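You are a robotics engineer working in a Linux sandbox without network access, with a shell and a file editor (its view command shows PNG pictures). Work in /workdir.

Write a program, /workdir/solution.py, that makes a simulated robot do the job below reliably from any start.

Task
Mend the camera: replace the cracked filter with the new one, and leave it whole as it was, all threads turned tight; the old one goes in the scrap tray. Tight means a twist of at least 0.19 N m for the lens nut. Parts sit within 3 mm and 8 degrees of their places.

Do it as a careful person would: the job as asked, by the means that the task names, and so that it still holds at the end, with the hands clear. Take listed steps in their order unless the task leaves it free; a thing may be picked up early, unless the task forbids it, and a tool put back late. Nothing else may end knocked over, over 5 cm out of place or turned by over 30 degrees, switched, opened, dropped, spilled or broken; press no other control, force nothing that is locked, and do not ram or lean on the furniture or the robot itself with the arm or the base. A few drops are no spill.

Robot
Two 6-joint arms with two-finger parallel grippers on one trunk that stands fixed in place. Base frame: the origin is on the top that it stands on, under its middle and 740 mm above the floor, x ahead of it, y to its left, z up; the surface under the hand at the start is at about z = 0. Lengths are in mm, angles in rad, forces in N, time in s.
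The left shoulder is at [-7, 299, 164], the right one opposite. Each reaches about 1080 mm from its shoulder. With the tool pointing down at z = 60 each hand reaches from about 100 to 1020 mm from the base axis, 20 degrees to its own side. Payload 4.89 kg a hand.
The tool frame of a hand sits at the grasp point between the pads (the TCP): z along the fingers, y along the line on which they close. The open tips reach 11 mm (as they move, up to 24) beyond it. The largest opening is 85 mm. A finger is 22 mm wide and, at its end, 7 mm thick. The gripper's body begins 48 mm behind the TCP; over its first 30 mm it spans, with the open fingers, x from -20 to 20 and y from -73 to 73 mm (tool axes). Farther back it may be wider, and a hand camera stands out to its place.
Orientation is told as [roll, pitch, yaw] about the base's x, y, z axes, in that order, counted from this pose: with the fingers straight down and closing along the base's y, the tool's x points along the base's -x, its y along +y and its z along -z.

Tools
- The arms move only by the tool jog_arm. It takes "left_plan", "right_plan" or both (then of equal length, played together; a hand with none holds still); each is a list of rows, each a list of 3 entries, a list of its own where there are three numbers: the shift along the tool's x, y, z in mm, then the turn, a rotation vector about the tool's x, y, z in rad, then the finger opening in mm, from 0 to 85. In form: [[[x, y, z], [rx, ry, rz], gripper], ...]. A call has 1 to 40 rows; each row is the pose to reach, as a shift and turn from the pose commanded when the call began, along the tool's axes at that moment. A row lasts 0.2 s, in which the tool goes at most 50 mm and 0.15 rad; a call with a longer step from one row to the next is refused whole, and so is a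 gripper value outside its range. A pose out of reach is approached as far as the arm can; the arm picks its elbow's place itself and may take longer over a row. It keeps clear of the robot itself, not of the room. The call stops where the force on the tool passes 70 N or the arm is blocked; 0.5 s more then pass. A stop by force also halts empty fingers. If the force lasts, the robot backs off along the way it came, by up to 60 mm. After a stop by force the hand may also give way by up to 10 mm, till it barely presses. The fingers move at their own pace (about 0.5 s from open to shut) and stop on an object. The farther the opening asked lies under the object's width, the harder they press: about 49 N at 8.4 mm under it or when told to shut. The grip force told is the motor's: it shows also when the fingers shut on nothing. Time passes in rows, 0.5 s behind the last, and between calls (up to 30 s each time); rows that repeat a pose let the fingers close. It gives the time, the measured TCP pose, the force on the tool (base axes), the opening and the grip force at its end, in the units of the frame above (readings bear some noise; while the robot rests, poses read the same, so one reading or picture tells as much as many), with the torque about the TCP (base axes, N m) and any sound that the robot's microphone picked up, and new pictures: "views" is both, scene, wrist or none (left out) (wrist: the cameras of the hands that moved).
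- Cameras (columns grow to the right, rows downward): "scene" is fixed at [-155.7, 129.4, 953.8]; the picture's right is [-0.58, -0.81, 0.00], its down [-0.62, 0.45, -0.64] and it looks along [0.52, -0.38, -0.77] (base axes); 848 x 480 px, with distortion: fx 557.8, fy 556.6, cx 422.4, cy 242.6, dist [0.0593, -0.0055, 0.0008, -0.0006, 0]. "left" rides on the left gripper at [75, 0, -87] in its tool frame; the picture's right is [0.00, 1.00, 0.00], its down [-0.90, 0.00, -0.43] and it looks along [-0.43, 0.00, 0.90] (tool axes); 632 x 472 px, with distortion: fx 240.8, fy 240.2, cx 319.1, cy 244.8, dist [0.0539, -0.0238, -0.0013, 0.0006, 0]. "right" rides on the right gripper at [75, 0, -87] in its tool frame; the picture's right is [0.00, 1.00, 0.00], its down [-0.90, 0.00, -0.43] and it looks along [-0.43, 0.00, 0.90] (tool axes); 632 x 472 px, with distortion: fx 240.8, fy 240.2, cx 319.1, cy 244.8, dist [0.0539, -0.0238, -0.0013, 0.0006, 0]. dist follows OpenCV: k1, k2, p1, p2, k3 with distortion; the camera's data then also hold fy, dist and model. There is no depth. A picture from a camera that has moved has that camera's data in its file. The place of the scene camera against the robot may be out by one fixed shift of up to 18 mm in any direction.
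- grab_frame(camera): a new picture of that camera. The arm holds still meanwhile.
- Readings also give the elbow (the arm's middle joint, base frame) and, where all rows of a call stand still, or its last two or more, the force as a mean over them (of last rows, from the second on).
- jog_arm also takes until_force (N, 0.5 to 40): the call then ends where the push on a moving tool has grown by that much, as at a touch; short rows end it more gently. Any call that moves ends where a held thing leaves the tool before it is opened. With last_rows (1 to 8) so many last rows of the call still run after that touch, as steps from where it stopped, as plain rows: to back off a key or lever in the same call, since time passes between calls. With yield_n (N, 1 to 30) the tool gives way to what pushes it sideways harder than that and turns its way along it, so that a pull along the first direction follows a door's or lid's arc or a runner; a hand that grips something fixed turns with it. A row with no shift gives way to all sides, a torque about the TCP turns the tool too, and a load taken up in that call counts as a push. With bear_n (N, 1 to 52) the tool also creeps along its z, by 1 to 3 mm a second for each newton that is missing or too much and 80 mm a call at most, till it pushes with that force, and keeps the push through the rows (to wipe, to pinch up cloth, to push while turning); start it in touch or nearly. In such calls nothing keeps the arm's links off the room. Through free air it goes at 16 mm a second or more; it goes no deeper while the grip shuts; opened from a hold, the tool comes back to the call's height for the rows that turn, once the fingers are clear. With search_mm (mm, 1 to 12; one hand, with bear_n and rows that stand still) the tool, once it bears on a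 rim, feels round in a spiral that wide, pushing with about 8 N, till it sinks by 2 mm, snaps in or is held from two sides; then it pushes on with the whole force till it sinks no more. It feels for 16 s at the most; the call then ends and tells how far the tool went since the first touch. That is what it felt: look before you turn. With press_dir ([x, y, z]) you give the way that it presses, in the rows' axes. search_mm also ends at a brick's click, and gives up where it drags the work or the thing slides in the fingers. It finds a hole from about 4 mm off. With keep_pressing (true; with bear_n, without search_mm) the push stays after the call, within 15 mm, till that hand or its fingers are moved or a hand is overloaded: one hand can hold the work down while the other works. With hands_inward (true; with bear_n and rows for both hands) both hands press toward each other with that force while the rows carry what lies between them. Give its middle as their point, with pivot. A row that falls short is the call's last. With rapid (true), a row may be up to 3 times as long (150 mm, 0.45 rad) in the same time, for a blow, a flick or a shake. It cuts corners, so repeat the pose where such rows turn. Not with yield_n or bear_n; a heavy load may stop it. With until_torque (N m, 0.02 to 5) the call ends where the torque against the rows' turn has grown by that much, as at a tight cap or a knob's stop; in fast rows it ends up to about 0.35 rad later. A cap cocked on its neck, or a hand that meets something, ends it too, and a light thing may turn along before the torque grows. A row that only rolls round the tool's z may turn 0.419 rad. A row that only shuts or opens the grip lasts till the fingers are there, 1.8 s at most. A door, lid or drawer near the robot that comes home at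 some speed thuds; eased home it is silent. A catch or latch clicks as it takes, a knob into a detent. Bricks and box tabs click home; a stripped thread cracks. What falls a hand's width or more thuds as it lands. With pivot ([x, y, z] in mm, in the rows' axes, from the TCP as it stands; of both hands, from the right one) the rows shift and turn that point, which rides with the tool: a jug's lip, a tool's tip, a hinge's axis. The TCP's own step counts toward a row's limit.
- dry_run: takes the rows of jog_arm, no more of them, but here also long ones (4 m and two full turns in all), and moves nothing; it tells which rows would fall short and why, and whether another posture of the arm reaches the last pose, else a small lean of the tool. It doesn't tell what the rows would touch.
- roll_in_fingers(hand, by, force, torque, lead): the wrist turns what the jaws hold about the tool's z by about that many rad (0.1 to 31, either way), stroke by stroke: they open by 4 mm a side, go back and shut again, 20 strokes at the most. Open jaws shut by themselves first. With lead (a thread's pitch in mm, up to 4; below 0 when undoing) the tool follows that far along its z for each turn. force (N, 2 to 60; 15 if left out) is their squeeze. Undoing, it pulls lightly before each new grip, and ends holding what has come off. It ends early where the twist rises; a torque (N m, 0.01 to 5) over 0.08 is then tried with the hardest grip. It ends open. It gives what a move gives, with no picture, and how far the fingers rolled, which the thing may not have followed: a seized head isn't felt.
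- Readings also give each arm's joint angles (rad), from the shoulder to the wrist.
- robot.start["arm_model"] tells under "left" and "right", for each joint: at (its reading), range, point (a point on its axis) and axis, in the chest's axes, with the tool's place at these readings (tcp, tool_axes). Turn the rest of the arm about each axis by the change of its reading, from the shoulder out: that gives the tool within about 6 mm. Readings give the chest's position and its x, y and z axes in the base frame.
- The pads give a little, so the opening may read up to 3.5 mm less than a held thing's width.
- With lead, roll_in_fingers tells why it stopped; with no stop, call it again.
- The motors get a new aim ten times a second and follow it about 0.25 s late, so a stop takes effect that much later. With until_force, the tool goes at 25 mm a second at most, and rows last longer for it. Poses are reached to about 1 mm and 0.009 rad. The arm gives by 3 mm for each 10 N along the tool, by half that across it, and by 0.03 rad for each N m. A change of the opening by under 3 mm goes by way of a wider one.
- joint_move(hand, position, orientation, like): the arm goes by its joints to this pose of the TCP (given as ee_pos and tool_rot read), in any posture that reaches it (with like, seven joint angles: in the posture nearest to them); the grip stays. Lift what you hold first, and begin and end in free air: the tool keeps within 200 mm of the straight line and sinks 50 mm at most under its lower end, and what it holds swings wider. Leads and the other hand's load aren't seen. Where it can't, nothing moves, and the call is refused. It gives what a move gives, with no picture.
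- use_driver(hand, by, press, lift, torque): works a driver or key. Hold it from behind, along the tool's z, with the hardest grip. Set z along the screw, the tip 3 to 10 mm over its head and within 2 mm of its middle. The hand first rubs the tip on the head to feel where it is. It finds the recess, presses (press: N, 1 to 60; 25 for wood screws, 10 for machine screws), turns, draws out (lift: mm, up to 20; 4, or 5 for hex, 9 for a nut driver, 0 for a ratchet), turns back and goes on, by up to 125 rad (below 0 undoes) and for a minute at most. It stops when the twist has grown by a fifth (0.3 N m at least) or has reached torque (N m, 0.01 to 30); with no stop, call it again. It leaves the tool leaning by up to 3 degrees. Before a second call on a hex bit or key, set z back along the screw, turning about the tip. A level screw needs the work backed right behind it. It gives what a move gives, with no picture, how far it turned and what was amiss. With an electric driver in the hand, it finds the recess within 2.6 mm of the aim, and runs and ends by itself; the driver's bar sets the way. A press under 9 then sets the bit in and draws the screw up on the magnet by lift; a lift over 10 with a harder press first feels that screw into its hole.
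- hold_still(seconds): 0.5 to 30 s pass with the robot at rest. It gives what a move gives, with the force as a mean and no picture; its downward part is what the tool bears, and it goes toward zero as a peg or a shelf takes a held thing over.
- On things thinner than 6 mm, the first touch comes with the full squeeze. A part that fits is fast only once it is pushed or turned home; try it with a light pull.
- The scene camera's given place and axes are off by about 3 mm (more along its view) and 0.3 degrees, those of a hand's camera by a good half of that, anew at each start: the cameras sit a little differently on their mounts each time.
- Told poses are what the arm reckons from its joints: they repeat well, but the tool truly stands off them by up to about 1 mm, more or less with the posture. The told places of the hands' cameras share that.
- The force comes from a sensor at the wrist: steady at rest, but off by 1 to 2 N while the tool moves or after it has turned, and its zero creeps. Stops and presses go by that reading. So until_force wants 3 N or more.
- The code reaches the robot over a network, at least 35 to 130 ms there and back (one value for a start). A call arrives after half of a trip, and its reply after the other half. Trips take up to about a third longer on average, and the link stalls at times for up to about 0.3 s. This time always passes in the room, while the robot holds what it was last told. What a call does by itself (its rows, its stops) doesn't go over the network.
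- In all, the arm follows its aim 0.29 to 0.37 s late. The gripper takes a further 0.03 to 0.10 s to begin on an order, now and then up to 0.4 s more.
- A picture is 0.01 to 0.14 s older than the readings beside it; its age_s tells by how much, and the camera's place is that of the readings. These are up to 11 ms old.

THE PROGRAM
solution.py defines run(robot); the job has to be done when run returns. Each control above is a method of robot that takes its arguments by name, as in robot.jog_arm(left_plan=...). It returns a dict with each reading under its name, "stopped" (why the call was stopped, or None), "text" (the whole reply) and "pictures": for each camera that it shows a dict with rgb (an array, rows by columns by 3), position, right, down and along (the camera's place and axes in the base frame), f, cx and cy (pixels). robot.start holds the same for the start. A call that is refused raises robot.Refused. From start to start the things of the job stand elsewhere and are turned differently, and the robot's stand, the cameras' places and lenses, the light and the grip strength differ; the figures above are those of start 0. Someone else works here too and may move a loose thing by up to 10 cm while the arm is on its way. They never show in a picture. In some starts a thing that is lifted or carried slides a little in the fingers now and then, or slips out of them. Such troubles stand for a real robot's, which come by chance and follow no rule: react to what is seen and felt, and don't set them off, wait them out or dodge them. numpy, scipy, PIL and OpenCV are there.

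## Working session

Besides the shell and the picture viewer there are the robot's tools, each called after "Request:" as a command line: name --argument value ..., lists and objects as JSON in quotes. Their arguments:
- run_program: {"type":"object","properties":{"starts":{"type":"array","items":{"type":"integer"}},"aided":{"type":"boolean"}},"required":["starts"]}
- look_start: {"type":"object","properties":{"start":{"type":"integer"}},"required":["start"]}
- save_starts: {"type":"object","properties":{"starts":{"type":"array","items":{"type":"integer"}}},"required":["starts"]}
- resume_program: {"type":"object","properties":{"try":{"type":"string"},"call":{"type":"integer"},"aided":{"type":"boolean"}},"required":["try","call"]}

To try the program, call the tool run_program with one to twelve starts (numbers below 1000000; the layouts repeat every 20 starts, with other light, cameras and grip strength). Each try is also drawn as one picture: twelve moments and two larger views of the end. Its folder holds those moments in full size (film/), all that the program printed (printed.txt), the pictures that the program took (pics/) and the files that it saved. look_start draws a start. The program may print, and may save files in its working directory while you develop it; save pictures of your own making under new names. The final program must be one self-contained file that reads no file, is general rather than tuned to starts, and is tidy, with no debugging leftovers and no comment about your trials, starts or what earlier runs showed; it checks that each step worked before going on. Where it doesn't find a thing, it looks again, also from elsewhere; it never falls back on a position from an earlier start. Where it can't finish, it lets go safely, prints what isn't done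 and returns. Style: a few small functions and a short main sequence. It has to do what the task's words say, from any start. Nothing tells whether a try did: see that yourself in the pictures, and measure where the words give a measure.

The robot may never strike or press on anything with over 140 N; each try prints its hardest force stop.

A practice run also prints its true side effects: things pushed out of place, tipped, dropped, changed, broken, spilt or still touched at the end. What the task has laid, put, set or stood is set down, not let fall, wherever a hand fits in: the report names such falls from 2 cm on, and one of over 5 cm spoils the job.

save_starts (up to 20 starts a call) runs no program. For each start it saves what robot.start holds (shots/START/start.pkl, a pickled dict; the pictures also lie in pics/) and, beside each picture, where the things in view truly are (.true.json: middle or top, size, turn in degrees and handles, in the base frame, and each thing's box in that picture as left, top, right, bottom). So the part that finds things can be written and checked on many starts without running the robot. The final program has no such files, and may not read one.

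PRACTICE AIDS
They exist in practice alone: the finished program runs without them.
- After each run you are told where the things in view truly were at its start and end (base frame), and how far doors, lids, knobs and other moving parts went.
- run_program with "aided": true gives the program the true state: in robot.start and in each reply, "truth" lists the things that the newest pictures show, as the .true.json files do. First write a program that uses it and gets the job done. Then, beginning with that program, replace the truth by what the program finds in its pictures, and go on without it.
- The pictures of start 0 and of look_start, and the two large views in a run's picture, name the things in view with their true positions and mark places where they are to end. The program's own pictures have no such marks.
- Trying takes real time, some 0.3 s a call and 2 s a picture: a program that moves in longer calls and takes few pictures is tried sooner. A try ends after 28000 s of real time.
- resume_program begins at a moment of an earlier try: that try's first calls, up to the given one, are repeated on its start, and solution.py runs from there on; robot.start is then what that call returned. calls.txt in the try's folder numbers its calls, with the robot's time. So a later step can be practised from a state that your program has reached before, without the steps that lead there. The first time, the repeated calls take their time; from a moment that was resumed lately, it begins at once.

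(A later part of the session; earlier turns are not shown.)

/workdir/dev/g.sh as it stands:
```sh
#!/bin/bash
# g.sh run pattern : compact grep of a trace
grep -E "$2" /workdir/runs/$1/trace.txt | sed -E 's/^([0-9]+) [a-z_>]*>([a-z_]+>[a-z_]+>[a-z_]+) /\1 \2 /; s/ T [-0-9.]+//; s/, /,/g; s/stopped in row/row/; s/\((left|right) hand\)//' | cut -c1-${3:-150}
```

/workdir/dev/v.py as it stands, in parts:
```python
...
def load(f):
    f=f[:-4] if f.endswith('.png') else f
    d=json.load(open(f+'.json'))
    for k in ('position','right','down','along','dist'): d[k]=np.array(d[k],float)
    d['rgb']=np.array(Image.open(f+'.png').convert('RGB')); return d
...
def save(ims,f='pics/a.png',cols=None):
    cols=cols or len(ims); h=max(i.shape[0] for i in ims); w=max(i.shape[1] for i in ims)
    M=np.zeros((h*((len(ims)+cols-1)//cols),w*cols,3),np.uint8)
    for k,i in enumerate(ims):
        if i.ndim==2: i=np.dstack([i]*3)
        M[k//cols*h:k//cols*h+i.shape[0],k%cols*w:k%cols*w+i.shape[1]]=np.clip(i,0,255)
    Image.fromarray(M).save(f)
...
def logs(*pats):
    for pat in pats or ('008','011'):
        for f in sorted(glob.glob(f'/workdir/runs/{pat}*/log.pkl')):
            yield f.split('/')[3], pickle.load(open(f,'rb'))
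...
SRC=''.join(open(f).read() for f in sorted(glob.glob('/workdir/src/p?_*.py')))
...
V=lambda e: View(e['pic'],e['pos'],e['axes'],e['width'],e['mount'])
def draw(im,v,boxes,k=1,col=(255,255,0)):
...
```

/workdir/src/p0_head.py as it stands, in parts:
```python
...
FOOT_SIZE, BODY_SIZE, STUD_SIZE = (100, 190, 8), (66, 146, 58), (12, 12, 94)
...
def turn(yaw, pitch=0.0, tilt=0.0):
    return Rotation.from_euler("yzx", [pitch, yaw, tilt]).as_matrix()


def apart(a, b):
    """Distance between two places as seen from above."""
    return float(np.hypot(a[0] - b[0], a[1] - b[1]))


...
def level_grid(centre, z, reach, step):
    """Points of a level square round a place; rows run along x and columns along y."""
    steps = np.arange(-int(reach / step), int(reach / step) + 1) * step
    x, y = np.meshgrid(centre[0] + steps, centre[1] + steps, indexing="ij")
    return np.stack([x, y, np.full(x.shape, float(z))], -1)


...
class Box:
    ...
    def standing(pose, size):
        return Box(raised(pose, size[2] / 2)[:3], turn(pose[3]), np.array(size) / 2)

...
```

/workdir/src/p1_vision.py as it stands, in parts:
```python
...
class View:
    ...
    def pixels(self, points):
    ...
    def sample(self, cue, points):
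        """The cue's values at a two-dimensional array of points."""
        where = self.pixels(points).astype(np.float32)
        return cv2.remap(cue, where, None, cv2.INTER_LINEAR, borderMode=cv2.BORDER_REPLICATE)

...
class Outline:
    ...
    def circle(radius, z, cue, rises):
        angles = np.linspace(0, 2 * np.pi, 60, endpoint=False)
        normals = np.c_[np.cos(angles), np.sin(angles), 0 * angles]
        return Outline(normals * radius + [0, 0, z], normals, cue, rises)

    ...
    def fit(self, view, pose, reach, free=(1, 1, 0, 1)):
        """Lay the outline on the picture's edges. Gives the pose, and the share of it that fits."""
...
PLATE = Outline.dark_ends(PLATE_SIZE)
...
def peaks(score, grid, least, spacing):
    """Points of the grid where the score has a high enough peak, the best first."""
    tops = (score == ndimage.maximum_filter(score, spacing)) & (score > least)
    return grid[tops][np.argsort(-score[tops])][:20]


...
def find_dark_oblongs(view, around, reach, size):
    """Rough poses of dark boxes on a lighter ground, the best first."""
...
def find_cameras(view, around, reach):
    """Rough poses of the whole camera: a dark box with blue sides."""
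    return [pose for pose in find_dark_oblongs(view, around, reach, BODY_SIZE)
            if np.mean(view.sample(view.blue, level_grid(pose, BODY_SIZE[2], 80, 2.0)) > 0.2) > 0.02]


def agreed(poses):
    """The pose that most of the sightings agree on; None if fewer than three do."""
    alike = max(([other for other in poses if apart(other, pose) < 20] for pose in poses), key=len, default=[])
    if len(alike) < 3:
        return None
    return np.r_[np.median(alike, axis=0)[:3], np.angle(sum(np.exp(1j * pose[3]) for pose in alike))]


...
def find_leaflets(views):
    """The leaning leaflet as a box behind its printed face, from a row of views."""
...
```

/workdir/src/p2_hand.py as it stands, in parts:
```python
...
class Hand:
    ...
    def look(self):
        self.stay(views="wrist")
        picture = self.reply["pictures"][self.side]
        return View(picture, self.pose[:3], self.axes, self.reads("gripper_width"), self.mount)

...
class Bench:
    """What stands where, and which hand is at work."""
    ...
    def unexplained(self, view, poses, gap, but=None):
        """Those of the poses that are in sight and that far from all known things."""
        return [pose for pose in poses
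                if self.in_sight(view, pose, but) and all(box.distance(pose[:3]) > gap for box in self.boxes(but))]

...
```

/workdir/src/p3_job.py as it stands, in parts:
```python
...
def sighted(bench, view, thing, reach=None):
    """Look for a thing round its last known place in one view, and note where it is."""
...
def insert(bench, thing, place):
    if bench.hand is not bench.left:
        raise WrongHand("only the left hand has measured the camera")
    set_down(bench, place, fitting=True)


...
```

Request:
run_program --starts '[201,202,203,204,206,207,208,209,211,213,200,221]'

```text
start 201: the program ran to its end; ended at 1023 s after 264 calls; force stops 0; side effects: none; picture: runs/027_start201/film.png
truly, at the start (base frame, mm): new filter middle [100.0, -39.0, 7.0], turned 66.0 degrees; lens block middle [130.0, 135.0, 89.0], turned -90.0 degrees; lens nut middle [130.0, 191.0, 88.0], turned -90.0 degrees; lens nut middle [130.0, 79.0, 88.0], turned -90.0 degrees; scrap tray top [142.0, -142.0, 4.0], turned 78.0 degrees; leaflet middle [372.0, 39.0, 133.0], turned -100.0 degrees; parts bin middle [420.0, 635.0, 63.0], turned -90.0 degrees
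truly, at the end (base frame, mm): lens block middle [130.0, 134.0, 89.0], turned -90.0 degrees; lens nut middle [130.0, 191.0, 88.0], turned -176.0 degrees; lens nut middle [130.0, 79.0, 88.0], turned -99.0 degrees; cracked filter middle [143.0, -141.0, 11.0], turned -89.0 degrees; scrap tray top [142.0, -142.0, 4.0], turned 78.0 degrees; leaflet middle [372.0, 39.0, 133.0], turned -100.0 degrees; scrap tray middle [142.0, -142.0, 11.0], turned 78.0 degrees; white mailer left front ear middle [-118.0, -954.0, 2.0], turned to -0.0 degrees (shut 90.0, open 0.0); white mailer left inner wall middle [-29.0, -879.0, 2.0], turned to 0.0 degrees (shut 90.0, open 0.0); white mailer left wall top middle [-29.0, -912.0, 2.0], turned to 0.0 degrees (shut 90.0, open 0.0); white mailer left outer wall middle [-29.0, -946.0, 2.0], turned to -0.0 degrees (shut 90.0, open 0.0); vision chip case middle [15.0, -760.0, 9.0], turned -6.0 degrees; white mailer front wall middle [-119.0, -1080.0, 2.0], turned to 0.0 degrees (shut 90.0, open 0.0); white mailer left back ear middle [59.0, -954.0, 2.0], turned to 0.0 degrees (shut 90.0, open 0.0)
truly, parts that move: white mailer left front ear turns from 90 (shut) to 0 (open) degrees: -0 at the start, -0 to -0 on the way, -0 at the end; white mailer left inner wall turns from 90 (shut) to 0 (open) degrees: 0 at the start, 0 to 0 on the way, 0 at the end; white mailer left wall top turns from 90 (shut) to 0 (open) degrees: 0 at the start, 0 to 0 on the way, 0 at the end; white mailer left outer wall turns from 90 (shut) to 0 (open) degrees: -0 at the start, -0 to -0 on the way, -0 at the end; white mailer front wall turns from 90 (shut) to 0 (open) degrees: 0 at the start, 0 to 0 on the way, 0 at the end; white mailer left back ear turns from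 90 (shut) to 0 (open) degrees: 0 at the start, 0 to 0 on the way, 0 at the end
The camera is mended.

start 202: the program ran to its end; ended at 1023 s after 272 calls; force stops 0; side effects: none; picture: runs/027_start202/film.png
truly, at the start (base frame, mm): new filter middle [28.0, -283.0, 7.0], turned 84.0 degrees; lens block middle [130.0, -65.0, 89.0], turned -90.0 degrees; lens nut middle [130.0, -9.0, 88.0], turned -90.0 degrees; lens nut middle [130.0, -121.0, 88.0], turned -90.0 degrees; scrap tray top [143.0, -258.0, 4.0], turned 163.0 degrees; leaflet middle [375.0, 53.0, 133.0], turned -96.0 degrees; notebook middle [410.0, -535.0, 7.0], turned -83.0 degrees; masking tape middle [425.0, -800.0, 13.0], turned -90.0 degrees
truly, at the end (base frame, mm): lens block middle [130.0, -65.0, 89.0], turned -90.0 degrees; lens nut middle [130.0, -9.0, 88.0], turned -32.0 degrees; lens nut middle [130.0, -121.0, 88.0], turned -138.0 degrees; cracked filter middle [144.0, -259.0, 11.0], turned -90.0 degrees; scrap tray top [143.0, -258.0, 4.0], turned 163.0 degrees; scrap tray middle [143.0, -258.0, 11.0], turned 163.0 degrees; leaflet middle [375.0, 53.0, 133.0], turned -96.0 degrees; vision chip case middle [15.0, -960.0, 9.0], turned -6.0 degrees
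The camera is mended.

start 203: the program ran to its end; ended at 1018 s after 264 calls; force stops 0; side effects: none; picture: runs/027_start203/film.png
truly, at the start (base frame, mm): new filter middle [322.0, -238.0, 7.0], turned 117.0 degrees; lens block middle [230.0, -65.0, 89.0], turned -90.0 degrees; lens nut middle [230.0, -9.0, 88.0], turned -90.0 degrees; lens nut middle [230.0, -121.0, 88.0], turned -90.0 degrees; leaflet middle [449.0, 26.0, 133.0], turned -98.0 degrees; notebook middle [510.0, -535.0, 7.0], turned -83.0 degrees; masking tape middle [525.0, -800.0, 13.0], turned -90.0 degrees
truly, at the end (base frame, mm): lens block middle [230.0, -66.0, 89.0], turned -90.0 degrees; lens nut middle [230.0, -9.0, 88.0], turned 150.0 degrees; lens nut middle [230.0, -121.0, 88.0], turned -31.0 degrees; cracked filter middle [165.0, -290.0, 11.0], turned -91.0 degrees; scrap tray top [165.0, -291.0, 4.0], turned -27.0 degrees; scrap tray middle [165.0, -291.0, 11.0], turned -27.0 degrees; leaflet middle [449.0, 26.0, 133.0], turned -98.0 degrees
The camera is mended.

start 204: the program ran to its end; ended at 41 s after 27 calls; force stops 0; side effects: none; picture: runs/027_start204/film.png
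truly, at the start (base frame, mm): new filter middle [291.0, -77.0, 7.0], turned 50.0 degrees; lens block middle [180.0, 85.0, 89.0], turned -90.0 degrees; lens nut middle [180.0, 141.0, 88.0], turned -90.0 degrees; lens nut middle [180.0, 29.0, 88.0], turned -90.0 degrees; scrap tray top [146.0, -212.0, 4.0], turned 68.0 degrees; leaflet middle [431.0, 186.0, 133.0], turned -87.0 degrees; notebook middle [460.0, -385.0, 7.0], turned -83.0 degrees
truly, at the end (base frame, mm): new filter middle [291.0, -77.0, 7.0], turned 50.0 degrees; lens block middle [180.0, 85.0, 89.0], turned -90.0 degrees; lens nut middle [180.0, 141.0, 88.0], turned -90.0 degrees; lens nut middle [180.0, 29.0, 88.0], turned -90.0 degrees; scrap tray top [146.0, -212.0, 4.0], turned 68.0 degrees; notebook middle [460.0, -385.0, 7.0], turned -83.0 degrees; white mailer left front ear middle [-68.0, -1004.0, 2.0], turned to -0.0 degrees (shut 90.0, open 0.0); white mailer left inner wall middle [21.0, -929.0, 2.0], turned to 0.0 degrees (shut 90.0, open 0.0); white mailer left wall top middle [21.0, -962.0, 2.0], turned to 0.0 degrees (shut 90.0, open 0.0); vision chip case middle [65.0, -810.0, 9.0], turned -6.0 degrees; white mailer left outer wall middle [21.0, -996.0, 2.0], turned to -0.0 degrees (shut 90.0, open 0.0); scrap tray middle [146.0, -212.0, 11.0], turned 68.0 degrees
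truly, parts that move: white mailer left front ear turns from 90 (shut) to 0 (open) degrees: -0 at the start, -0 to -0 on the way, -0 at the end; white mailer left inner wall turns from 90 (shut) to 0 (open) degrees: 0 at the start, 0 to 0 on the way, 0 at the end; white mailer left wall top turns from 90 (shut) to 0 (open) degrees: 0 at the start, 0 to 0 on the way, 0 at the end; white mailer left outer wall turns from 90 (shut) to 0 (open) degrees: -0 at the start, -0 to -0 on the way, -0 at the end
Giving up: the hand was stopped on its way. Not done: left nut, put aside; right nut, put aside; lens block, put aside; cracked filter, put in tray; new filter, put in place; lens block, put in place; left nut, screw tight; right nut, screw tight

start 206: the program ran to its end; ended at 1078 s after 304 calls; force stops 0; side effects: none; picture: runs/027_start206/film.png
truly, at the start (base frame, mm): new filter middle [225.0, -70.0, 7.0], turned 173.0 degrees; lens block middle [280.0, 85.0, 89.0], turned -90.0 degrees; lens nut middle [280.0, 141.0, 88.0], turned -90.0 degrees; lens nut middle [280.0, 29.0, 88.0], turned -90.0 degrees; scrap tray top [316.0, -189.0, 4.0], turned 134.0 degrees; leaflet middle [506.0, 189.0, 133.0], turned -79.0 degrees; scrap tray middle [316.0, -189.0, 11.0], turned 134.0 degrees; parts bin middle [570.0, 585.0, 63.0], turned -90.0 degrees
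truly, at the end (base frame, mm): lens block middle [281.0, 86.0, 89.0], turned -90.0 degrees; lens nut middle [280.0, 141.0, 88.0], turned -115.0 degrees; lens nut middle [280.0, 29.0, 88.0], turned -165.0 degrees; cracked filter middle [318.0, -190.0, 11.0], turned -90.0 degrees; scrap tray top [316.0, -189.0, 4.0], turned 134.0 degrees; leaflet middle [506.0, 189.0, 133.0], turned -79.0 degrees; scrap tray middle [316.0, -189.0, 11.0], turned 134.0 degrees; white mailer left front ear middle [32.0, -1004.0, 2.0], turned to -0.0 degrees (shut 90.0, open 0.0)
truly, parts that move: white mailer left inner wall turns from 90 (shut) to 0 (open) degrees: 0 at the start, 0 to 0 on the way, 0 at the end; white mailer left wall top turns from 90 (shut) to 0 (open) degrees: 0 at the start, 0 to 0 on the way, 0 at the end; white mailer left front ear turns from 90 (shut) to 0 (open) degrees: -0 at the start, -0 to -0 on the way, -0 at the end
The lens block: it does not come to rest at the right height.
The camera is mended.

start 207: the program ran to its end; ended at 989 s after 275 calls; force stops 0; side effects: none; picture: runs/027_start207/film.png
truly, at the start (base frame, mm): new filter middle [219.0, 15.0, 7.0], turned 172.0 degrees; lens block middle [330.0, 135.0, 89.0], turned -90.0 degrees; lens nut middle [330.0, 191.0, 88.0], turned -90.0 degrees; lens nut middle [330.0, 79.0, 88.0], turned -90.0 degrees; scrap tray top [310.0, -150.0, 4.0], turned -164.0 degrees; leaflet middle [588.0, 167.0, 133.0], turned -94.0 degrees; scrap tray middle [310.0, -150.0, 11.0], turned -164.0 degrees; notebook middle [610.0, -335.0, 7.0], turned -83.0 degrees
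truly, at the end (base frame, mm): lens block middle [330.0, 135.0, 89.0], turned -90.0 degrees; lens nut middle [330.0, 191.0, 88.0], turned -129.0 degrees; lens nut middle [330.0, 79.0, 88.0], turned -143.0 degrees; cracked filter middle [310.0, -150.0, 11.0], turned -81.0 degrees; scrap tray top [310.0, -150.0, 4.0], turned -164.0 degrees; leaflet middle [588.0, 167.0, 133.0], turned -94.0 degrees; scrap tray middle [310.0, -150.0, 11.0], turned -164.0 degrees
truly, parts that move: white mailer left inner wall turns from 90 (shut) to 0 (open) degrees: 0 at the start, 0 to 0 on the way, 0 at the end; white mailer left wall top turns from 90 (shut) to 0 (open) degrees: 0 at the start, 0 to 0 on the way, 0 at the end; white mailer left outer wall turns from 90 (shut) to 0 (open) degrees: -0 at the start, -0 to -0 on the way, -0 at the end; white mailer left back ear turns from 90 (shut) to 0 (open) degrees: 0 at the start, 0 to 0 on the way, 0 at the end; white mailer left lid wing turns from 90 (shut) to 0 (open) degrees: 0 at the start, 0 to 0 on the way, 0 at the end
The camera is mended.

start 208: the program ran to its end; ended at 957 s after 267 calls; force stops 0; side effects: none; picture: runs/027_start208/film.png
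truly, at the start (base frame, mm): new filter middle [150.0, -75.0, 7.0], turned 103.0 degrees; lens block middle [180.0, 85.0, 89.0], turned -90.0 degrees; lens nut middle [180.0, 141.0, 88.0], turned -90.0 degrees; lens nut middle [180.0, 29.0, 88.0], turned -90.0 degrees; scrap tray top [180.0, -235.0, 4.0], turned -90.0 degrees; leaflet middle [412.0, 128.0, 133.0], turned -89.0 degrees; notebook middle [460.0, -385.0, 7.0], turned -83.0 degrees; parts bin middle [470.0, 585.0, 63.0], turned -90.0 degrees
truly, at the end (base frame, mm): lens block middle [180.0, 85.0, 89.0], turned -90.0 degrees; lens nut middle [180.0, 141.0, 88.0], turned -168.0 degrees; lens nut middle [180.0, 29.0, 88.0], turned 178.0 degrees; cracked filter middle [180.0, -235.0, 11.0], turned -90.0 degrees; scrap tray top [180.0, -235.0, 4.0], turned -90.0 degrees; leaflet middle [412.0, 128.0, 133.0], turned -89.0 degrees; scrap tray middle [180.0, -235.0, 11.0], turned -90.0 degrees; white mailer left front ear middle [-68.0, -1004.0, 2.0], turned to -0.0 degrees (shut 90.0, open 0.0); white mailer left inner wall middle [20.0, -929.0, 2.0], turned to 0.0 degrees (shut 90.0, open 0.0); vision chip case middle [65.0, -810.0, 9.0], turned -6.0 degrees; white mailer left wall top middle [20.0, -962.0, 2.0], turned to 0.0 degrees (shut 90.0, open 0.0); white mailer left outer wall middle [20.0, -996.0, 2.0], turned to -0.0 degrees (shut 90.0, open 0.0)
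truly, parts that move: white mailer left front ear turns from 90 (shut) to 0 (open) degrees: -0 at the start, -0 to -0 on the way, -0 at the end; white mailer left inner wall turns from 90 (shut) to 0 (open) degrees: 0 at the start, 0 to 0 on the way, 0 at the end; white mailer left wall top turns from 90 (shut) to 0 (open) degrees: 0 at the start, 0 to 0 on the way, 0 at the end; white mailer left outer wall turns from 90 (shut) to 0 (open) degrees: -0 at the start, -0 to -0 on the way, -0 at the end
The camera is mended.

start 209: the program ran to its end; ended at 984 s after 288 calls; force stops 0; side effects: none; picture: runs/027_start209/film.png
truly, at the start (base frame, mm): new filter middle [395.0, -190.0, 7.0], turned -89.0 degrees; lens block middle [280.0, -15.0, 89.0], turned -90.0 degrees; lens nut middle [280.0, 41.0, 88.0], turned -90.0 degrees; lens nut middle [280.0, -71.0, 88.0], turned -90.0 degrees; scrap tray top [280.0, -335.0, 4.0], turned -90.0 degrees; leaflet middle [562.0, -108.0, 133.0], turned -94.0 degrees; notebook middle [560.0, -485.0, 7.0], turned -83.0 degrees; masking tape middle [575.0, -750.0, 13.0], turned -90.0 degrees
truly, at the end (base frame, mm): lens block middle [279.0, -16.0, 89.0], turned -90.0 degrees; lens nut middle [280.0, 41.0, 88.0], turned -174.0 degrees; lens nut middle [280.0, -71.0, 88.0], turned -125.0 degrees; cracked filter middle [279.0, -335.0, 11.0], turned -90.0 degrees; scrap tray top [280.0, -335.0, 4.0], turned -90.0 degrees; leaflet middle [562.0, -108.0, 133.0], turned -94.0 degrees; scrap tray middle [280.0, -335.0, 11.0], turned -90.0 degrees
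The right nut: it slipped out of the fingers.
The camera is mended.

start 211: the program ran to its end; ended at 997 s after 279 calls; force stops 0; side effects: none; picture: runs/027_start211/film.png
truly, at the start (base frame, mm): new filter middle [168.0, 31.0, 7.0], turned 171.0 degrees; lens block middle [280.0, 85.0, 89.0], turned -90.0 degrees; lens nut middle [280.0, 141.0, 88.0], turned -90.0 degrees; lens nut middle [280.0, 29.0, 88.0], turned -90.0 degrees; scrap tray top [285.0, -168.0, 4.0], turned -90.0 degrees; leaflet middle [551.0, -41.0, 133.0], turned -97.0 degrees; parts bin middle [570.0, 585.0, 63.0], turned -90.0 degrees; notebook middle [560.0, -385.0, 7.0], turned -83.0 degrees; scrap tray middle [285.0, -168.0, 11.0], turned -90.0 degrees
truly, at the end (base frame, mm): lens block middle [280.0, 85.0, 89.0], turned -90.0 degrees; lens nut middle [280.0, 141.0, 88.0], turned -150.0 degrees; lens nut middle [280.0, 29.0, 88.0], turned -172.0 degrees; cracked filter middle [286.0, -167.0, 11.0], turned -90.0 degrees; scrap tray top [285.0, -168.0, 4.0], turned -90.0 degrees; scrap tray middle [285.0, -168.0, 11.0], turned -90.0 degrees; leaflet middle [551.0, -41.0, 133.0], turned -97.0 degrees; white mailer left front ear middle [32.0, -1004.0, 2.0], turned to -0.0 degrees (shut 90.0, open 0.0)
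truly, parts that move: white mailer left front ear turns from 90 (shut) to 0 (open) degrees: -0 at the start, -0 to -0 on the way, -0 at the end
The camera is mended.

start 213: the program ran to its end; ended at 1013 s after 271 calls; force stops 0; side effects: none; picture: runs/027_start213/film.png
truly, at the start (base frame, mm): new filter middle [280.0, -229.0, 7.0], turned -59.0 degrees; lens block middle [230.0, -15.0, 89.0], turned -90.0 degrees; lens nut middle [230.0, 41.0, 88.0], turned -90.0 degrees; lens nut middle [230.0, -71.0, 88.0], turned -90.0 degrees; scrap tray top [230.0, -335.0, 4.0], turned -90.0 degrees; leaflet middle [489.0, -113.0, 133.0], turned -87.0 degrees; notebook middle [510.0, -485.0, 7.0], turned -83.0 degrees; scrap tray middle [230.0, -335.0, 11.0], turned -90.0 degrees
truly, at the end (base frame, mm): lens block middle [231.0, -15.0, 89.0], turned -90.0 degrees; lens nut middle [230.0, 41.0, 88.0], turned -152.0 degrees; lens nut middle [230.0, -71.0, 88.0], turned 148.0 degrees; cracked filter middle [230.0, -335.0, 11.0], turned -108.0 degrees; scrap tray top [230.0, -335.0, 4.0], turned -90.0 degrees; leaflet middle [489.0, -113.0, 133.0], turned -87.0 degrees; scrap tray middle [230.0, -335.0, 11.0], turned -90.0 degrees
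The camera is mended.

start 200: the program ran to its end; ended at 999 s after 263 calls; force stops 0; side effects: none; picture: runs/027_start200/film.png
truly, at the start (base frame, mm): lens block middle [280.0, -65.0, 89.0], turned -90.0 degrees; lens nut middle [280.0, -9.0, 88.0], turned -90.0 degrees; lens nut middle [280.0, -121.0, 88.0], turned -90.0 degrees; scrap tray top [280.0, -385.0, 4.0], turned -90.0 degrees; leaflet middle [545.0, -15.0, 133.0], turned -86.0 degrees; notebook middle [560.0, -535.0, 7.0], turned -83.0 degrees; scrap tray middle [280.0, -385.0, 11.0], turned -90.0 degrees
truly, at the end (base frame, mm): lens block middle [280.0, -65.0, 89.0], turned -90.0 degrees; lens nut middle [280.0, -9.0, 88.0], turned 147.0 degrees; lens nut middle [280.0, -121.0, 88.0], turned 171.0 degrees; cracked filter middle [280.0, -386.0, 11.0], turned -90.0 degrees; scrap tray top [280.0, -385.0, 4.0], turned -90.0 degrees; leaflet middle [545.0, -15.0, 133.0], turned -86.0 degrees; scrap tray middle [280.0, -385.0, 11.0], turned -90.0 degrees
The camera is mended.

start 221: the program ran to its end; ended at 1021 s after 263 calls; force stops 0; side effects: none; picture: runs/027_start221/film.png
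truly, at the start (base frame, mm): new filter middle [100.0, -39.0, 7.0], turned 66.0 degrees; lens block middle [130.0, 135.0, 89.0], turned -90.0 degrees; lens nut middle [130.0, 191.0, 88.0], turned -90.0 degrees; lens nut middle [130.0, 79.0, 88.0], turned -90.0 degrees; scrap tray top [142.0, -142.0, 4.0], turned 78.0 degrees; leaflet middle [372.0, 39.0, 133.0], turned -100.0 degrees; parts bin middle [420.0, 635.0, 63.0], turned -90.0 degrees
truly, at the end (base frame, mm): lens block middle [130.0, 135.0, 89.0], turned -90.0 degrees; lens nut middle [130.0, 191.0, 88.0], turned -174.0 degrees; lens nut middle [130.0, 79.0, 88.0], turned -71.0 degrees; cracked filter middle [143.0, -142.0, 11.0], turned -90.0 degrees; scrap tray top [142.0, -142.0, 4.0], turned 78.0 degrees; leaflet middle [372.0, 39.0, 133.0], turned -100.0 degrees; scrap tray middle [142.0, -142.0, 11.0], turned 78.0 degrees; white mailer left front ear middle [-118.0, -954.0, 2.0], turned to -0.0 degrees (shut 90.0, open 0.0); white mailer left inner wall middle [-30.0, -879.0, 2.0], turned to 0.0 degrees (shut 90.0, open 0.0); white mailer left wall top middle [-30.0, -912.0, 2.0], turned to 0.0 degrees (shut 90.0, open 0.0); white mailer left outer wall middle [-30.0, -946.0, 2.0], turned to -0.0 degrees (shut 90.0, open 0.0); vision chip case middle [15.0, -760.0, 9.0], turned -6.0 degrees; white mailer front wall middle [-119.0, -1080.0, 2.0], turned to 0.0 degrees (shut 90.0, open 0.0); white mailer left back ear middle [58.0, -954.0, 2.0], turned to 0.0 degrees (shut 90.0, open 0.0)
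truly, parts that move: white mailer left front ear turns from 90 (shut) to 0 (open) degrees: -0 at the start, -0 to -0 on the way, -0 at the end; white mailer left inner wall turns from 90 (shut) to 0 (open) degrees: 0 at the start, 0 to 0 on the way, 0 at the end; white mailer left wall top turns from 90 (shut) to 0 (open) degrees: 0 at the start, 0 to 0 on the way, 0 at the end; white mailer left outer wall turns from 90 (shut) to 0 (open) degrees: -0 at the start, -0 to -0 on the way, -0 at the end; white mailer front wall turns from 90 (shut) to 0 (open) degrees: 0 at the start, 0 to 0 on the way, 0 at the end; white mailer left back ear turns from 90 (shut) to 0 (open) degrees: 0 at the start, 0 to 0 on the way, 0 at the end
The camera is mended.
```

```bash
cd /workdir && cut -c1-260 runs/027_start204/trace.txt | sed -E 's/take_stock>//; s/, /,/g' | tail -14; tail -4 runs/027_start204/calls.txt | cut -c1-400; echo; dev/g.sh 027_start206 "." 160 | awk '/STEP lens block put_in/,/STEP left nut screw/' | head -60
```

```text
14 survey>go l 22.2 [179.8,120.1,390.3] [-0.002,0.0] F [0.2,0.2,0.1] T -0.01 w 85.2 0.0     
15 survey>look>look>stay l 23.1 [179.9,120.2,390.2] [0.0,0.0] F [0.2,0.5,0.2] T 0.0 w 85.2 0.1    PIC3 
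16 survey>go l 25.1 [180.1,-90.6,390.3] [0.0,0.0] F [0.1,0.1,-0.4] T -0.01 w 85.2 0.1     
17 survey>look>look>stay l 26.0 [180.2,-90.3,390.3] [0.0,0.0] F [0.2,0.2,-0.4] T 0.0 w 85.2 0.0    PIC4 
18 survey>go l 27.4 [240.3,-89.8,389.2] [0.0,0.0] F [0.2,0.4,0.0] T 0.0 w 85.2 0.1     
19 survey>look>look>stay l 28.3 [240.1,-89.8,389.2] [0.0,0.0] F [-0.2,0.1,-0.1] T 0.0 w 85.2 0.1    PIC5 
20 survey>go l 29.7 [300.1,-90.1,390.0] [0.0,0.0] F [-0.6,0.2,0.4] T -0.01 w 85.2 0.0     
21 survey>look>look>stay l 30.6 [299.9,-90.1,390.1] [0.0,0.0] F [-0.3,0.2,-0.2] T -0.01 w 85.2 0.1    PIC6 
22 survey>go l 32.1 [360.0,-89.7,390.5] [0.0,0.0] F [-0.5,0.6,-0.3] T 0.0 w 85.2 0.1     
23 survey>look>look>stay l 33.0 [360.0,-89.7,390.4] [0.0,0.0] F [-0.2,0.3,-0.2] T -0.01 w 85.2 0.0    PIC7 
24 measure_camera>travel>go l 37.9 [368.8,-298.8,389.0] [-0.002,0.0] F [0.1,0.9,-0.2] T 0.0 w 85.2 0.2     
25 measure_camera>travel>go l 38.8 [368.5,-300.3,388.4] [-0.002,0.0] F [0.2,0.7,-0.4] T 0.01 w 85.2 0.0     
26 measure_camera>travel>go l 39.7 [368.7,-302.2,387.2] [-0.004,0.0] F [0.1,0.4,-0.3] T 0.01 w 85.2 0.0     
27 let_go l 41.0 [367.8,-301.5,387.1] [-0.002,0.0] F [0.1,0.5,-0.3] T 0.0 w 85.2 0.0     
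24 37.9 s jog_arm
25 38.8 s jog_arm
26 39.7 s jog_arm
27 41.0 s jog_arm

STEP lens block put_in_place after call 160
162 look_around>travel>go l 566.9 [279.8,85.4,248.4] [0.002,0.002] F [0.2,0.1,0.4] w 50.4 0.1     
163 look_around>travel>go l 568.4 [148.5,86.3,247.6] [-0.002,-0.007] F [-0.2,0.4,-0.1] w 50.4 0.0     
164 look>look>stay l 569.4 [148.4,86.4,247.6] [-0.002,-0.007] F [-0.2,0.2,-0.1] w 50.4 0.1    PIC36 
166 approach>travel>go l 572.7 [148.8,86.2,96.1] [0.0,0.002] F [-0.3,0.4,0.1] w 50.4 0.0     
167 look>look>stay l 573.6 [148.8,86.1,96.1] [0.0,0.002] F [-0.6,0.4,0.0] w 50.4 0.1    PIC37 
168 take>approach>go l 575.5 [96.1,32.2,92.4] [-0.002,0.002] F [-0.6,0.1,0.4] w 50.4 0.0     
169 approach>creep>go l 578.3 [96.2,31.8,50.7] [0.0,-0.007] F [-0.2,-0.3,-0.1] w 50.4 0.0     
170 hold>set_fingers>stay l 580.0 [96.1,31.9,50.7] [0.0,-0.007] F [-0.1,-0.2,0.1] w 35.5 39.2     
   hang [ -0.156   0.135 -50.7     0.147]
171 look>look>stay l 581.0 [96.1,31.9,50.7] [0.0,-0.007] F [-0.2,0.4,0.2] w 35.5 38.5    PIC38 
   fit pick [95.77 32.21 -0.    0.14] 0.55
   hang [ -0.336   0.303 -50.7     0.149]
172 pick>lift>go l 583.0 [96.0,32.3,75.3] [0.0,-0.007] F [-0.1,0.0,-2.3] w 35.5 38.8     
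173 set_down>travel>go l 584.7 [95.6,33.2,188.8] [-0.002,-0.007] F [0.1,-0.5,-2.2] w 35.2 38.8     
174 set_down>travel>go l 586.6 [281.3,84.7,187.4] [0.0,-0.15] F [0.2,0.0,-1.8] w 35.2 39.3     
175 set_down>travel>go l 587.8 [280.8,85.3,143.9] [0.003,-0.15] F [0.1,0.3,-1.1] w 35.2 38.7     
176 look>look>stay l 588.7 [280.7,85.4,143.9] [0.003,-0.15] F [0.2,0.3,-1.3] w 35.2 38.5    PIC39 
   hang [ -0.336   0.303 -56.113   0.149]
177 insert>set_down>go l 590.0 [281.0,84.5,141.2] [0.003,-0.15] F [0.3,0.1,-1.0] w 35.2 38.8     
178 insert>set_down>go l 591.1 [280.6,85.5,140.8] [0.0,-0.15] F [0.6,-0.3,-1.4] w 35.2 38.9     
179 insert>set_down>go l 592.3 [281.1,84.5,141.2] [-0.004,-0.15] F [0.1,0.2,-1.9] w 35.2 38.7     
180 put_in_place>insert>set_down l 593.9 [280.9,84.5,134.4] [-0.004,-0.152] F [0.1,-0.6,-0.2] w 35.2 39.4   row 5 : the force on the tool changed by as much  
181 look>look>stay l 594.8 [280.9,84.6,134.4] [-0.004,-0.152] F [-0.1,0.0,-0.3] w 35.2 38.3    PIC40 
   hang [ -0.336   0.303 -56.211   0.149]
182 insert>set_down>stay l 603.2 [280.2,85.9,123.6] [-0.002,-0.174] F [0.4,-0.9,-1.7] w 35.2 38.4   row 4 : it sank and bears again,or is held from  
183 insert>set_down>go l 604.4 [279.8,85.8,149.1] [-0.002,-0.174] F [0.5,0.4,-1.4] w 35.2 39.0     
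184 set_down>travel>go l 606.2 [279.8,86.3,194.1] [0.004,-0.175] F [0.4,0.1,-1.8] w 35.2 38.6     
185 set_down>travel>go l 607.7 [149.2,85.1,193.8] [-0.003,0.003] F [0.5,-0.3,-1.7] w 35.2 39.1     
186 set_down>travel>go l 609.3 [148.5,85.1,90.4] [-0.002,-0.007] F [-0.1,-0.3,-1.6] w 35.2 38.8     
187 look>look>stay l 610.2 [148.4,85.1,90.3] [-0.002,-0.005] F [-0.2,-0.4,-1.9] w 35.2 38.3    PIC41 
188 put_aside>set_down>go l 611.5 [149.5,84.4,82.4] [0.002,0.004] F [0.3,0.1,-1.1] w 35.2 38.4     
189 put_aside>set_down>go l 612.6 [148.9,85.9,82.0] [-0.002,0.003] F [-0.2,-0.1,-2.0] w 35.2 38.9     
190 put_aside>set_down>go l 613.8 [148.3,84.4,82.5] [-0.002,-0.005] F [-0.2,-0.1,-2.0] w 35.2 38.8     
191 let_go>put_aside>set_down l 616.6 [148.4,85.1,56.8] [0.0,-0.004] F [0.0,0.0,-0.5] w 35.2 39.4   row 11 : the force on the tool changed by as muc  
192 release>set_fingers>stay l 617.8 [148.4,85.1,56.9] [0.0,-0.004] F [0.0,-0.1,0.6] w 46.4 0.0     
193 put_aside>confirm>go l 619.2 [148.5,85.1,104.6] [0.0,-0.004] F [-0.1,-0.5,-0.6] w 46.4 0.0     
194 look>look>stay l 620.1 [148.5,85.1,104.4] [0.0,-0.004] F [-0.2,-0.3,-0.3] w 46.4 0.1    PIC42 
   fit confirm [147.88  85.05  -0.     0.18] 0.95
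195 let_go l 621.9 [149.2,85.0,249.7] [0.0,-0.004] F [0.0,0.0,1.0] w 46.4 0.0     
197 look_around>travel>go l 624.0 [148.2,84.8,249.7] [0.0,-0.516] F [1.3,0.6,1.6] w 50.4 0.1     
198 look>look>stay l 624.9 [148.2,84.8,249.7] [0.0,-0.515] F [1.5,0.6,1.2] w 50.4 0.0    PIC43 
200 approach>travel>go l 631.2 [148.0,85.0,249.7] [-0.003,-2.967] F [5.3,3.3,4.7] w 50.4 0.0     
201 approach>travel>go l 632.9 [148.4,85.4,96.3] [0.0,-2.957] F [5.4,3.6,5.8] w 50.4 0.1     
202 look>look>stay l 633.9 [148.4,85.4,96.3] [0.0,-2.957] F [5.5,3.7,5.9] w 50.4 0.2    PIC44 
203 take>approach>go l 635.6 [148.7,84.0,93.1] [-0.002,-2.965] F [6.0,3.3,5.6] w 50.4 0.0     
204 approach>creep>go l 638.4 [149.3,84.9,51.2] [-0.002,-2.957] F [-0.6,-0.5,-0.5] w 50.4 0.1     
205 hold>set_fingers>stay l 640.2 [149.2,84.9,51.4] [-0.002,-2.957] F [-1.2,0.3,0.0] w 36.0 39.2     
   hang [  0.359   0.031 -51.4     3.141]
206 look>look>stay l 641.2 [149.2,84.9,51.4] [0.0,-2.957] F [-0.6,0.2,0.0] w 36.0 39.5    PIC45 
   fit pick [148.68  84.5    0.     0.18] 1.0
   hang [  0.586   0.297 -51.4     3.14 ]
207 pick>lift>go l 643.2 [148.9,84.9,74.7] [-0.002,-2.956] F [-0.5,0.3,-2.1] w 36.0 39.4     
208 set_down>travel>go l 644.9 [148.5,85.2,189.7] [0.002,-2.957] F [0.4,0.2,-2.0] w 36.0 39.3     
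209 set_down>travel>go l 646.4 [281.9,84.7,189.6] [0.002,3.14] F [-0.3,0.3,-2.5] w 36.0 39.6     
210 set_down>travel>go l 647.8 [280.8,85.4,143.8] [-0.002,3.14] F [0.4,-0.3,-2.0] w 36.0 39.3     
211 look>look>stay l 648.7 [280.8,85.4,143.9] [-0.002,3.14] F [0.7,-0.4,-2.2] w 36.0 39.5    PIC46 
   hang [  0.586   0.297 -51.3     3.14 ]
212 insert>set_down>go l 649.9 [280.8,84.4,136.3] [-0.002,3.14] F [0.5,0.1,-1.7] w 36.0 39.1     
213 insert>set_down>go l 651.1 [280.8,84.4,136.5] [-0.002,3.14] F [0.5,0.3,-1.7] w 36.0 38.6     
```

```bash
cd /workdir && cat > dev/t10.py <<'E'
import sys; sys.path.insert(0,'dev')
from v import *
exec(SRC)
class R: start=pickle.load(open(glob.glob('shots/*/start.pkl')[0],'rb'))
for n,L in logs('027_start204'):
    b=Bench(R); views=[V(e) for e in L[:8]]; b.fixed+=find_leaflets(views); ims=[]
    for v,e in zip(views,L):
        ps=find_cameras(v,[*v.eye[:2],0],300)
        print([np.round(p[[0,1,3]],1).tolist() for p in ps],'|',len(b.unexplained(v,ps,40)))
        im=np.ascontiguousarray(e['pic']['rgb']); ims.append(cv2.resize(draw(im,v,[Box.standing(p,BODY_SIZE) for p in ps]+b.fixed[-1:]),None,fx=.6,fy=.6))
    save(ims,cols=4)
E
python3 dev/t10.py
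```

```text
[[179.6, 80.1, 0.0], [491.6, 407.1, -0.3], [371.6, 155.1, 0.0]] | 1
[[375.4, 154.7, 0.0]] | 0
[[380.4, 154.6, 0.0]] | 0
[[179.7, 83.0, 0.0], [365.7, 176.0, -0.9]] | 1
[[177.0, 82.7, 0.0]] | 1
[[179.9, 83.0, 0.0], [371.9, 197.0, -0.5]] | 1
[[182.7, 82.7, 0.0], [374.7, 169.7, 0.0], [371.7, -481.3, -1.6], [368.7, -481.3, -1.6], [374.7, -481.3, -1.6], [377.7, -481.3, -1.6], [380.7, -481.3, -1.6], [383.7, -481.3, -1.6], [386.7, -481.3, -1.6]] | 8
[[179.8, 83.1, 0.0], [446.8, -480.9, -1.6], [404.8, 212.1, -1.0]] | 2
```

View /workdir/pics/a.png

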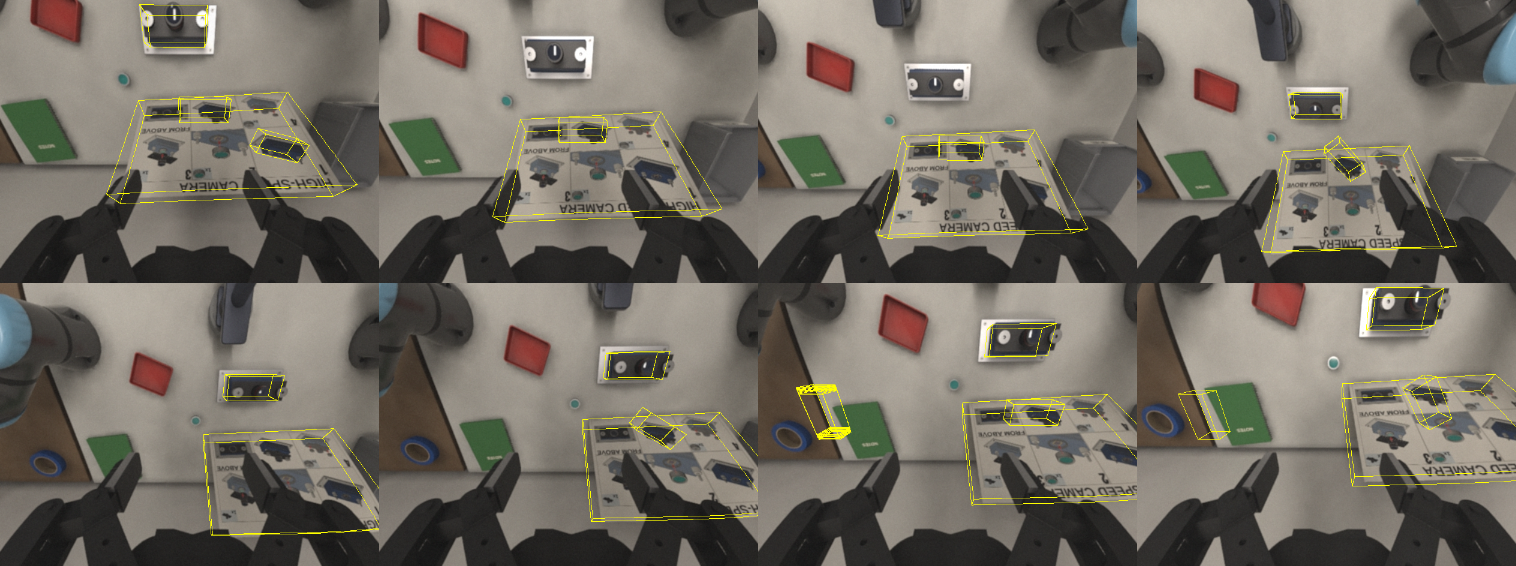

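```bash
cd /workdir && python3 - <<'E'
import sys; sys.path.insert(0,'dev'); from ed import sub
sub(1,'''    tops = (score == ndimage.maximum_filter(score, spacing)) & (score > least)
''','''    score = score + np.linspace(0, 1e-9, score.size).reshape(score.shape)  # a flat top counts once
    tops = (score == ndimage.maximum_filter(score, spacing)) & (score > least)
''')
E
cat > dev/t7.py <<'E'
import sys; sys.path.insert(0,'dev')
from v import *
exec(SRC)
class R: start=pickle.load(open(glob.glob('shots/*/start.pkl')[0],'rb'))
for n,L in logs(*sys.argv[1:]):
    if len(L)<8 or 'mount' not in L[0] or L[0]['tag']!='survey': continue
    b=Bench(R); views=[V(e) for e in L[:8]]; b.fixed+=find_leaflets(views)
    seen=[p for v in views for p in b.unexplained(v,find_cameras(v,[*v.eye[:2],0],300),40)]
    c=agreed(seen); out=[]
    for v in views:
        ps=[p for p in find_dark_oblongs(v,[*v.eye[:2],0],300,BODY_SIZE) if apart(p,c)<20]
        out.append(int(100*np.mean(v.sample(v.blue, level_grid(ps[0], BODY_SIZE[2], 80, 2.0)) > 0.2)) if ps else '-')
    print(n[9:],sum(apart(p,c)<20 for p in seen),c[[0,1,3]].round(1),*out,[tuple(int(x) for x in p[:2]) for p in seen if apart(p,c)>45])
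E
python3 dev/t7.py 013 014 018 026 027
```

```text
13 8 [227.8 -15.2  -0. ] 4 5 5 9 9 5 2 2 []
20 7 [277.8 -65.2   0. ] 6 6 8 12 11 7 3 0 []
21 6 [ 129.8  133.     0. ] - 4 3 3 8 8 9 - [(175, 135), (384, -454), (442, -457)]
24 8 [ 179.2   86.8    0. ] 3 2 3 6 10 9 8 8 [(385, -478), (447, -479), (393, -479)]
25 8 [ 177.9   33.6    0. ] 3 2 2 5 6 4 4 4 []
26 8 [ 274.8   84.1    0. ] 3 4 8 12 15 11 7 7 []
27 8 [321.5 134.4  -0. ] 3 7 11 15 19 16 12 9 []
28 7 [ 180.2   80.9    0. ] 3 1 2 6 8 7 6 8 []
29 7 [277.7 -17.8  -0. ] 3 6 8 13 12 8 4 1 []
30 7 [ 280.4   83.2    0. ] 1 3 8 12 15 11 8 7 []
31 8 [ 279.6   82.     0. ] 2 3 8 12 15 11 8 8 []
42 6 [132.  -61.4  -0. ] - 6 5 5 2 2 2 - []
0 7 [277.4 -62.9   0. ] 5 6 9 13 11 7 2 0 []
12 8 [227.7 -15.   -0. ] 4 4 6 9 8 5 3 3 []
3 8 [226.3 -67.4  -0. ] 6 6 8 12 9 5 3 3 []
7 7 [323.8 130.4  -0. ] 4 7 12 16 - 17 13 9 []
9 8 [277.2 -13.5  -0. ] 5 5 8 12 12 8 4 3 []
101 4 [ 130.9  127.5    0. ] - 3 0 0 6 6 7 - [(441, -457)]
105 8 [ 180.9   33.4    0. ] 4 3 3 6 6 5 6 5 []
108 7 [ 180.3   79.4    0. ] 3 1 2 5 9 7 6 7 []
110 7 [280.7  85.2  -0. ] 1 4 8 12 15 11 8 7 []
112 8 [228.4 -14.6  -0. ] 3 4 6 10 9 5 2 3 []
114 6 [133.  -12.2  -0.1] - 4 3 4 3 2 4 - []
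115 8 [ 226.1   35.2    0. ] 2 2 5 9 10 6 4 5 []
116 8 [ 324.5   83.1    0. ] 3 7 12 15 18 14 10 7 []
117 5 [ 130.3   33.1    0. ] - 2 1 2 4 4 4 - []
118 8 [ 324.3   35.7    0. ] 4 7 12 16 16 12 8 5 []
119 6 [ 130.8   34.1    0. ] - 3 2 2 4 4 4 - []
29 7 [278.7 -16.3  -0. ] 3 6 8 13 12 8 4 1 []
0 7 [277.9 -62.8  -0. ] 5 6 10 13 11 8 2 0 []
3 8 [226.8 -67.    0. ] 6 7 8 12 10 5 3 3 []
6 8 [275.9  79.7  -0. ] 3 3 8 12 14 11 8 7 []
9 8 [276.  -13.4  -0. ] 5 5 8 12 12 9 4 2 []
200 8 [277.1 -64.9  -0. ] 7 7 10 13 12 8 4 2 []
201 5 [ 128.9  133.5    0. ] - 2 0 2 8 6 6 - []
202 6 [133.5 -61.   -0. ] - 7 6 6 3 2 4 - []
203 7 [229.6 -62.5   0. ] 5 6 7 11 9 5 2 1 []
204 6 [ 179.8   82.9    0. ] 3 1 0 4 7 6 5 6 [(386, -481), (446, -480)]
206 7 [ 277.4   84.8    0. ] 0 3 8 11 15 10 7 7 []
207 8 [320.8 129.7  -0. ] 3 7 11 15 18 15 11 8 []
208 6 [ 181.1   79.8    0. ] 3 1 1 4 8 7 5 6 []
209 8 [276.4 -13.4  -0. ] 4 5 8 12 12 8 4 3 []
211 8 [ 276.7   84.4    0. ] 2 3 8 12 15 10 8 7 []
213 8 [229.8 -14.2  -0. ] 4 5 6 9 9 5 3 2 []
221 5 [ 128.   124.8    0. ] - 3 1 3 8 7 8 - [(173, 131)]
```

```bash
cd /workdir && python3 - <<'E'
import sys; sys.path.insert(0,'dev'); from ed import sub
sub(3,'''    if not sighted(bench, hand.look(), thing, reach=10):
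''','''    if not sighted(bench, hand.look(), thing, reach=10) or apart(thing.pose, grip) > 15:
''')
E
cat > dev/t10.py <<'E'
import sys; sys.path.insert(0,'dev')
from v import *
exec(SRC)
for n,L in logs('027_start206'):
    ims=[]
    for i,p in ((37,[96,32,0,.14]),(38,[96,32,0,.14]),(39,[280.4,85.7,87.8,0]),(40,[280.5,85,78.2,0]),(41,[148,85,34,.15]),(45,[148.7,84.5,0,.18])):
        e=L[i]; v=V(e); q,s=PLATE.fit(v,p,3); print(i,q.round(3)[:3],round(q[3]-e['yaw'],3),s)
        im=cv2.resize(np.ascontiguousarray(e['pic']['rgb']),None,fx=1,fy=1)
        for P in v.pixels(q[:3]+PLATE.points@turn(q[3]).T): cv2.circle(im,tuple(int(round(x)) for x in P),0,(255,255,0))
        ims.append(im[60:360,90:540])
    save(ims,cols=3)
E
python3 dev/t10.py
```

```text
37 [95.94 32.04 -0.  ] 0.138 1.0
38 [95.75 32.2  -0.  ] 0.149 0.55419457
39 [ 279.88   85.82   87.8 ] 0.183 0.9
40 [ 280.54   84.9    78.2 ] 0.184 0.9625
41 [ 148.04   84.92   34.  ] 0.189 0.95007646
45 [ 148.68   84.5     0.  ] 3.14 1.0
```

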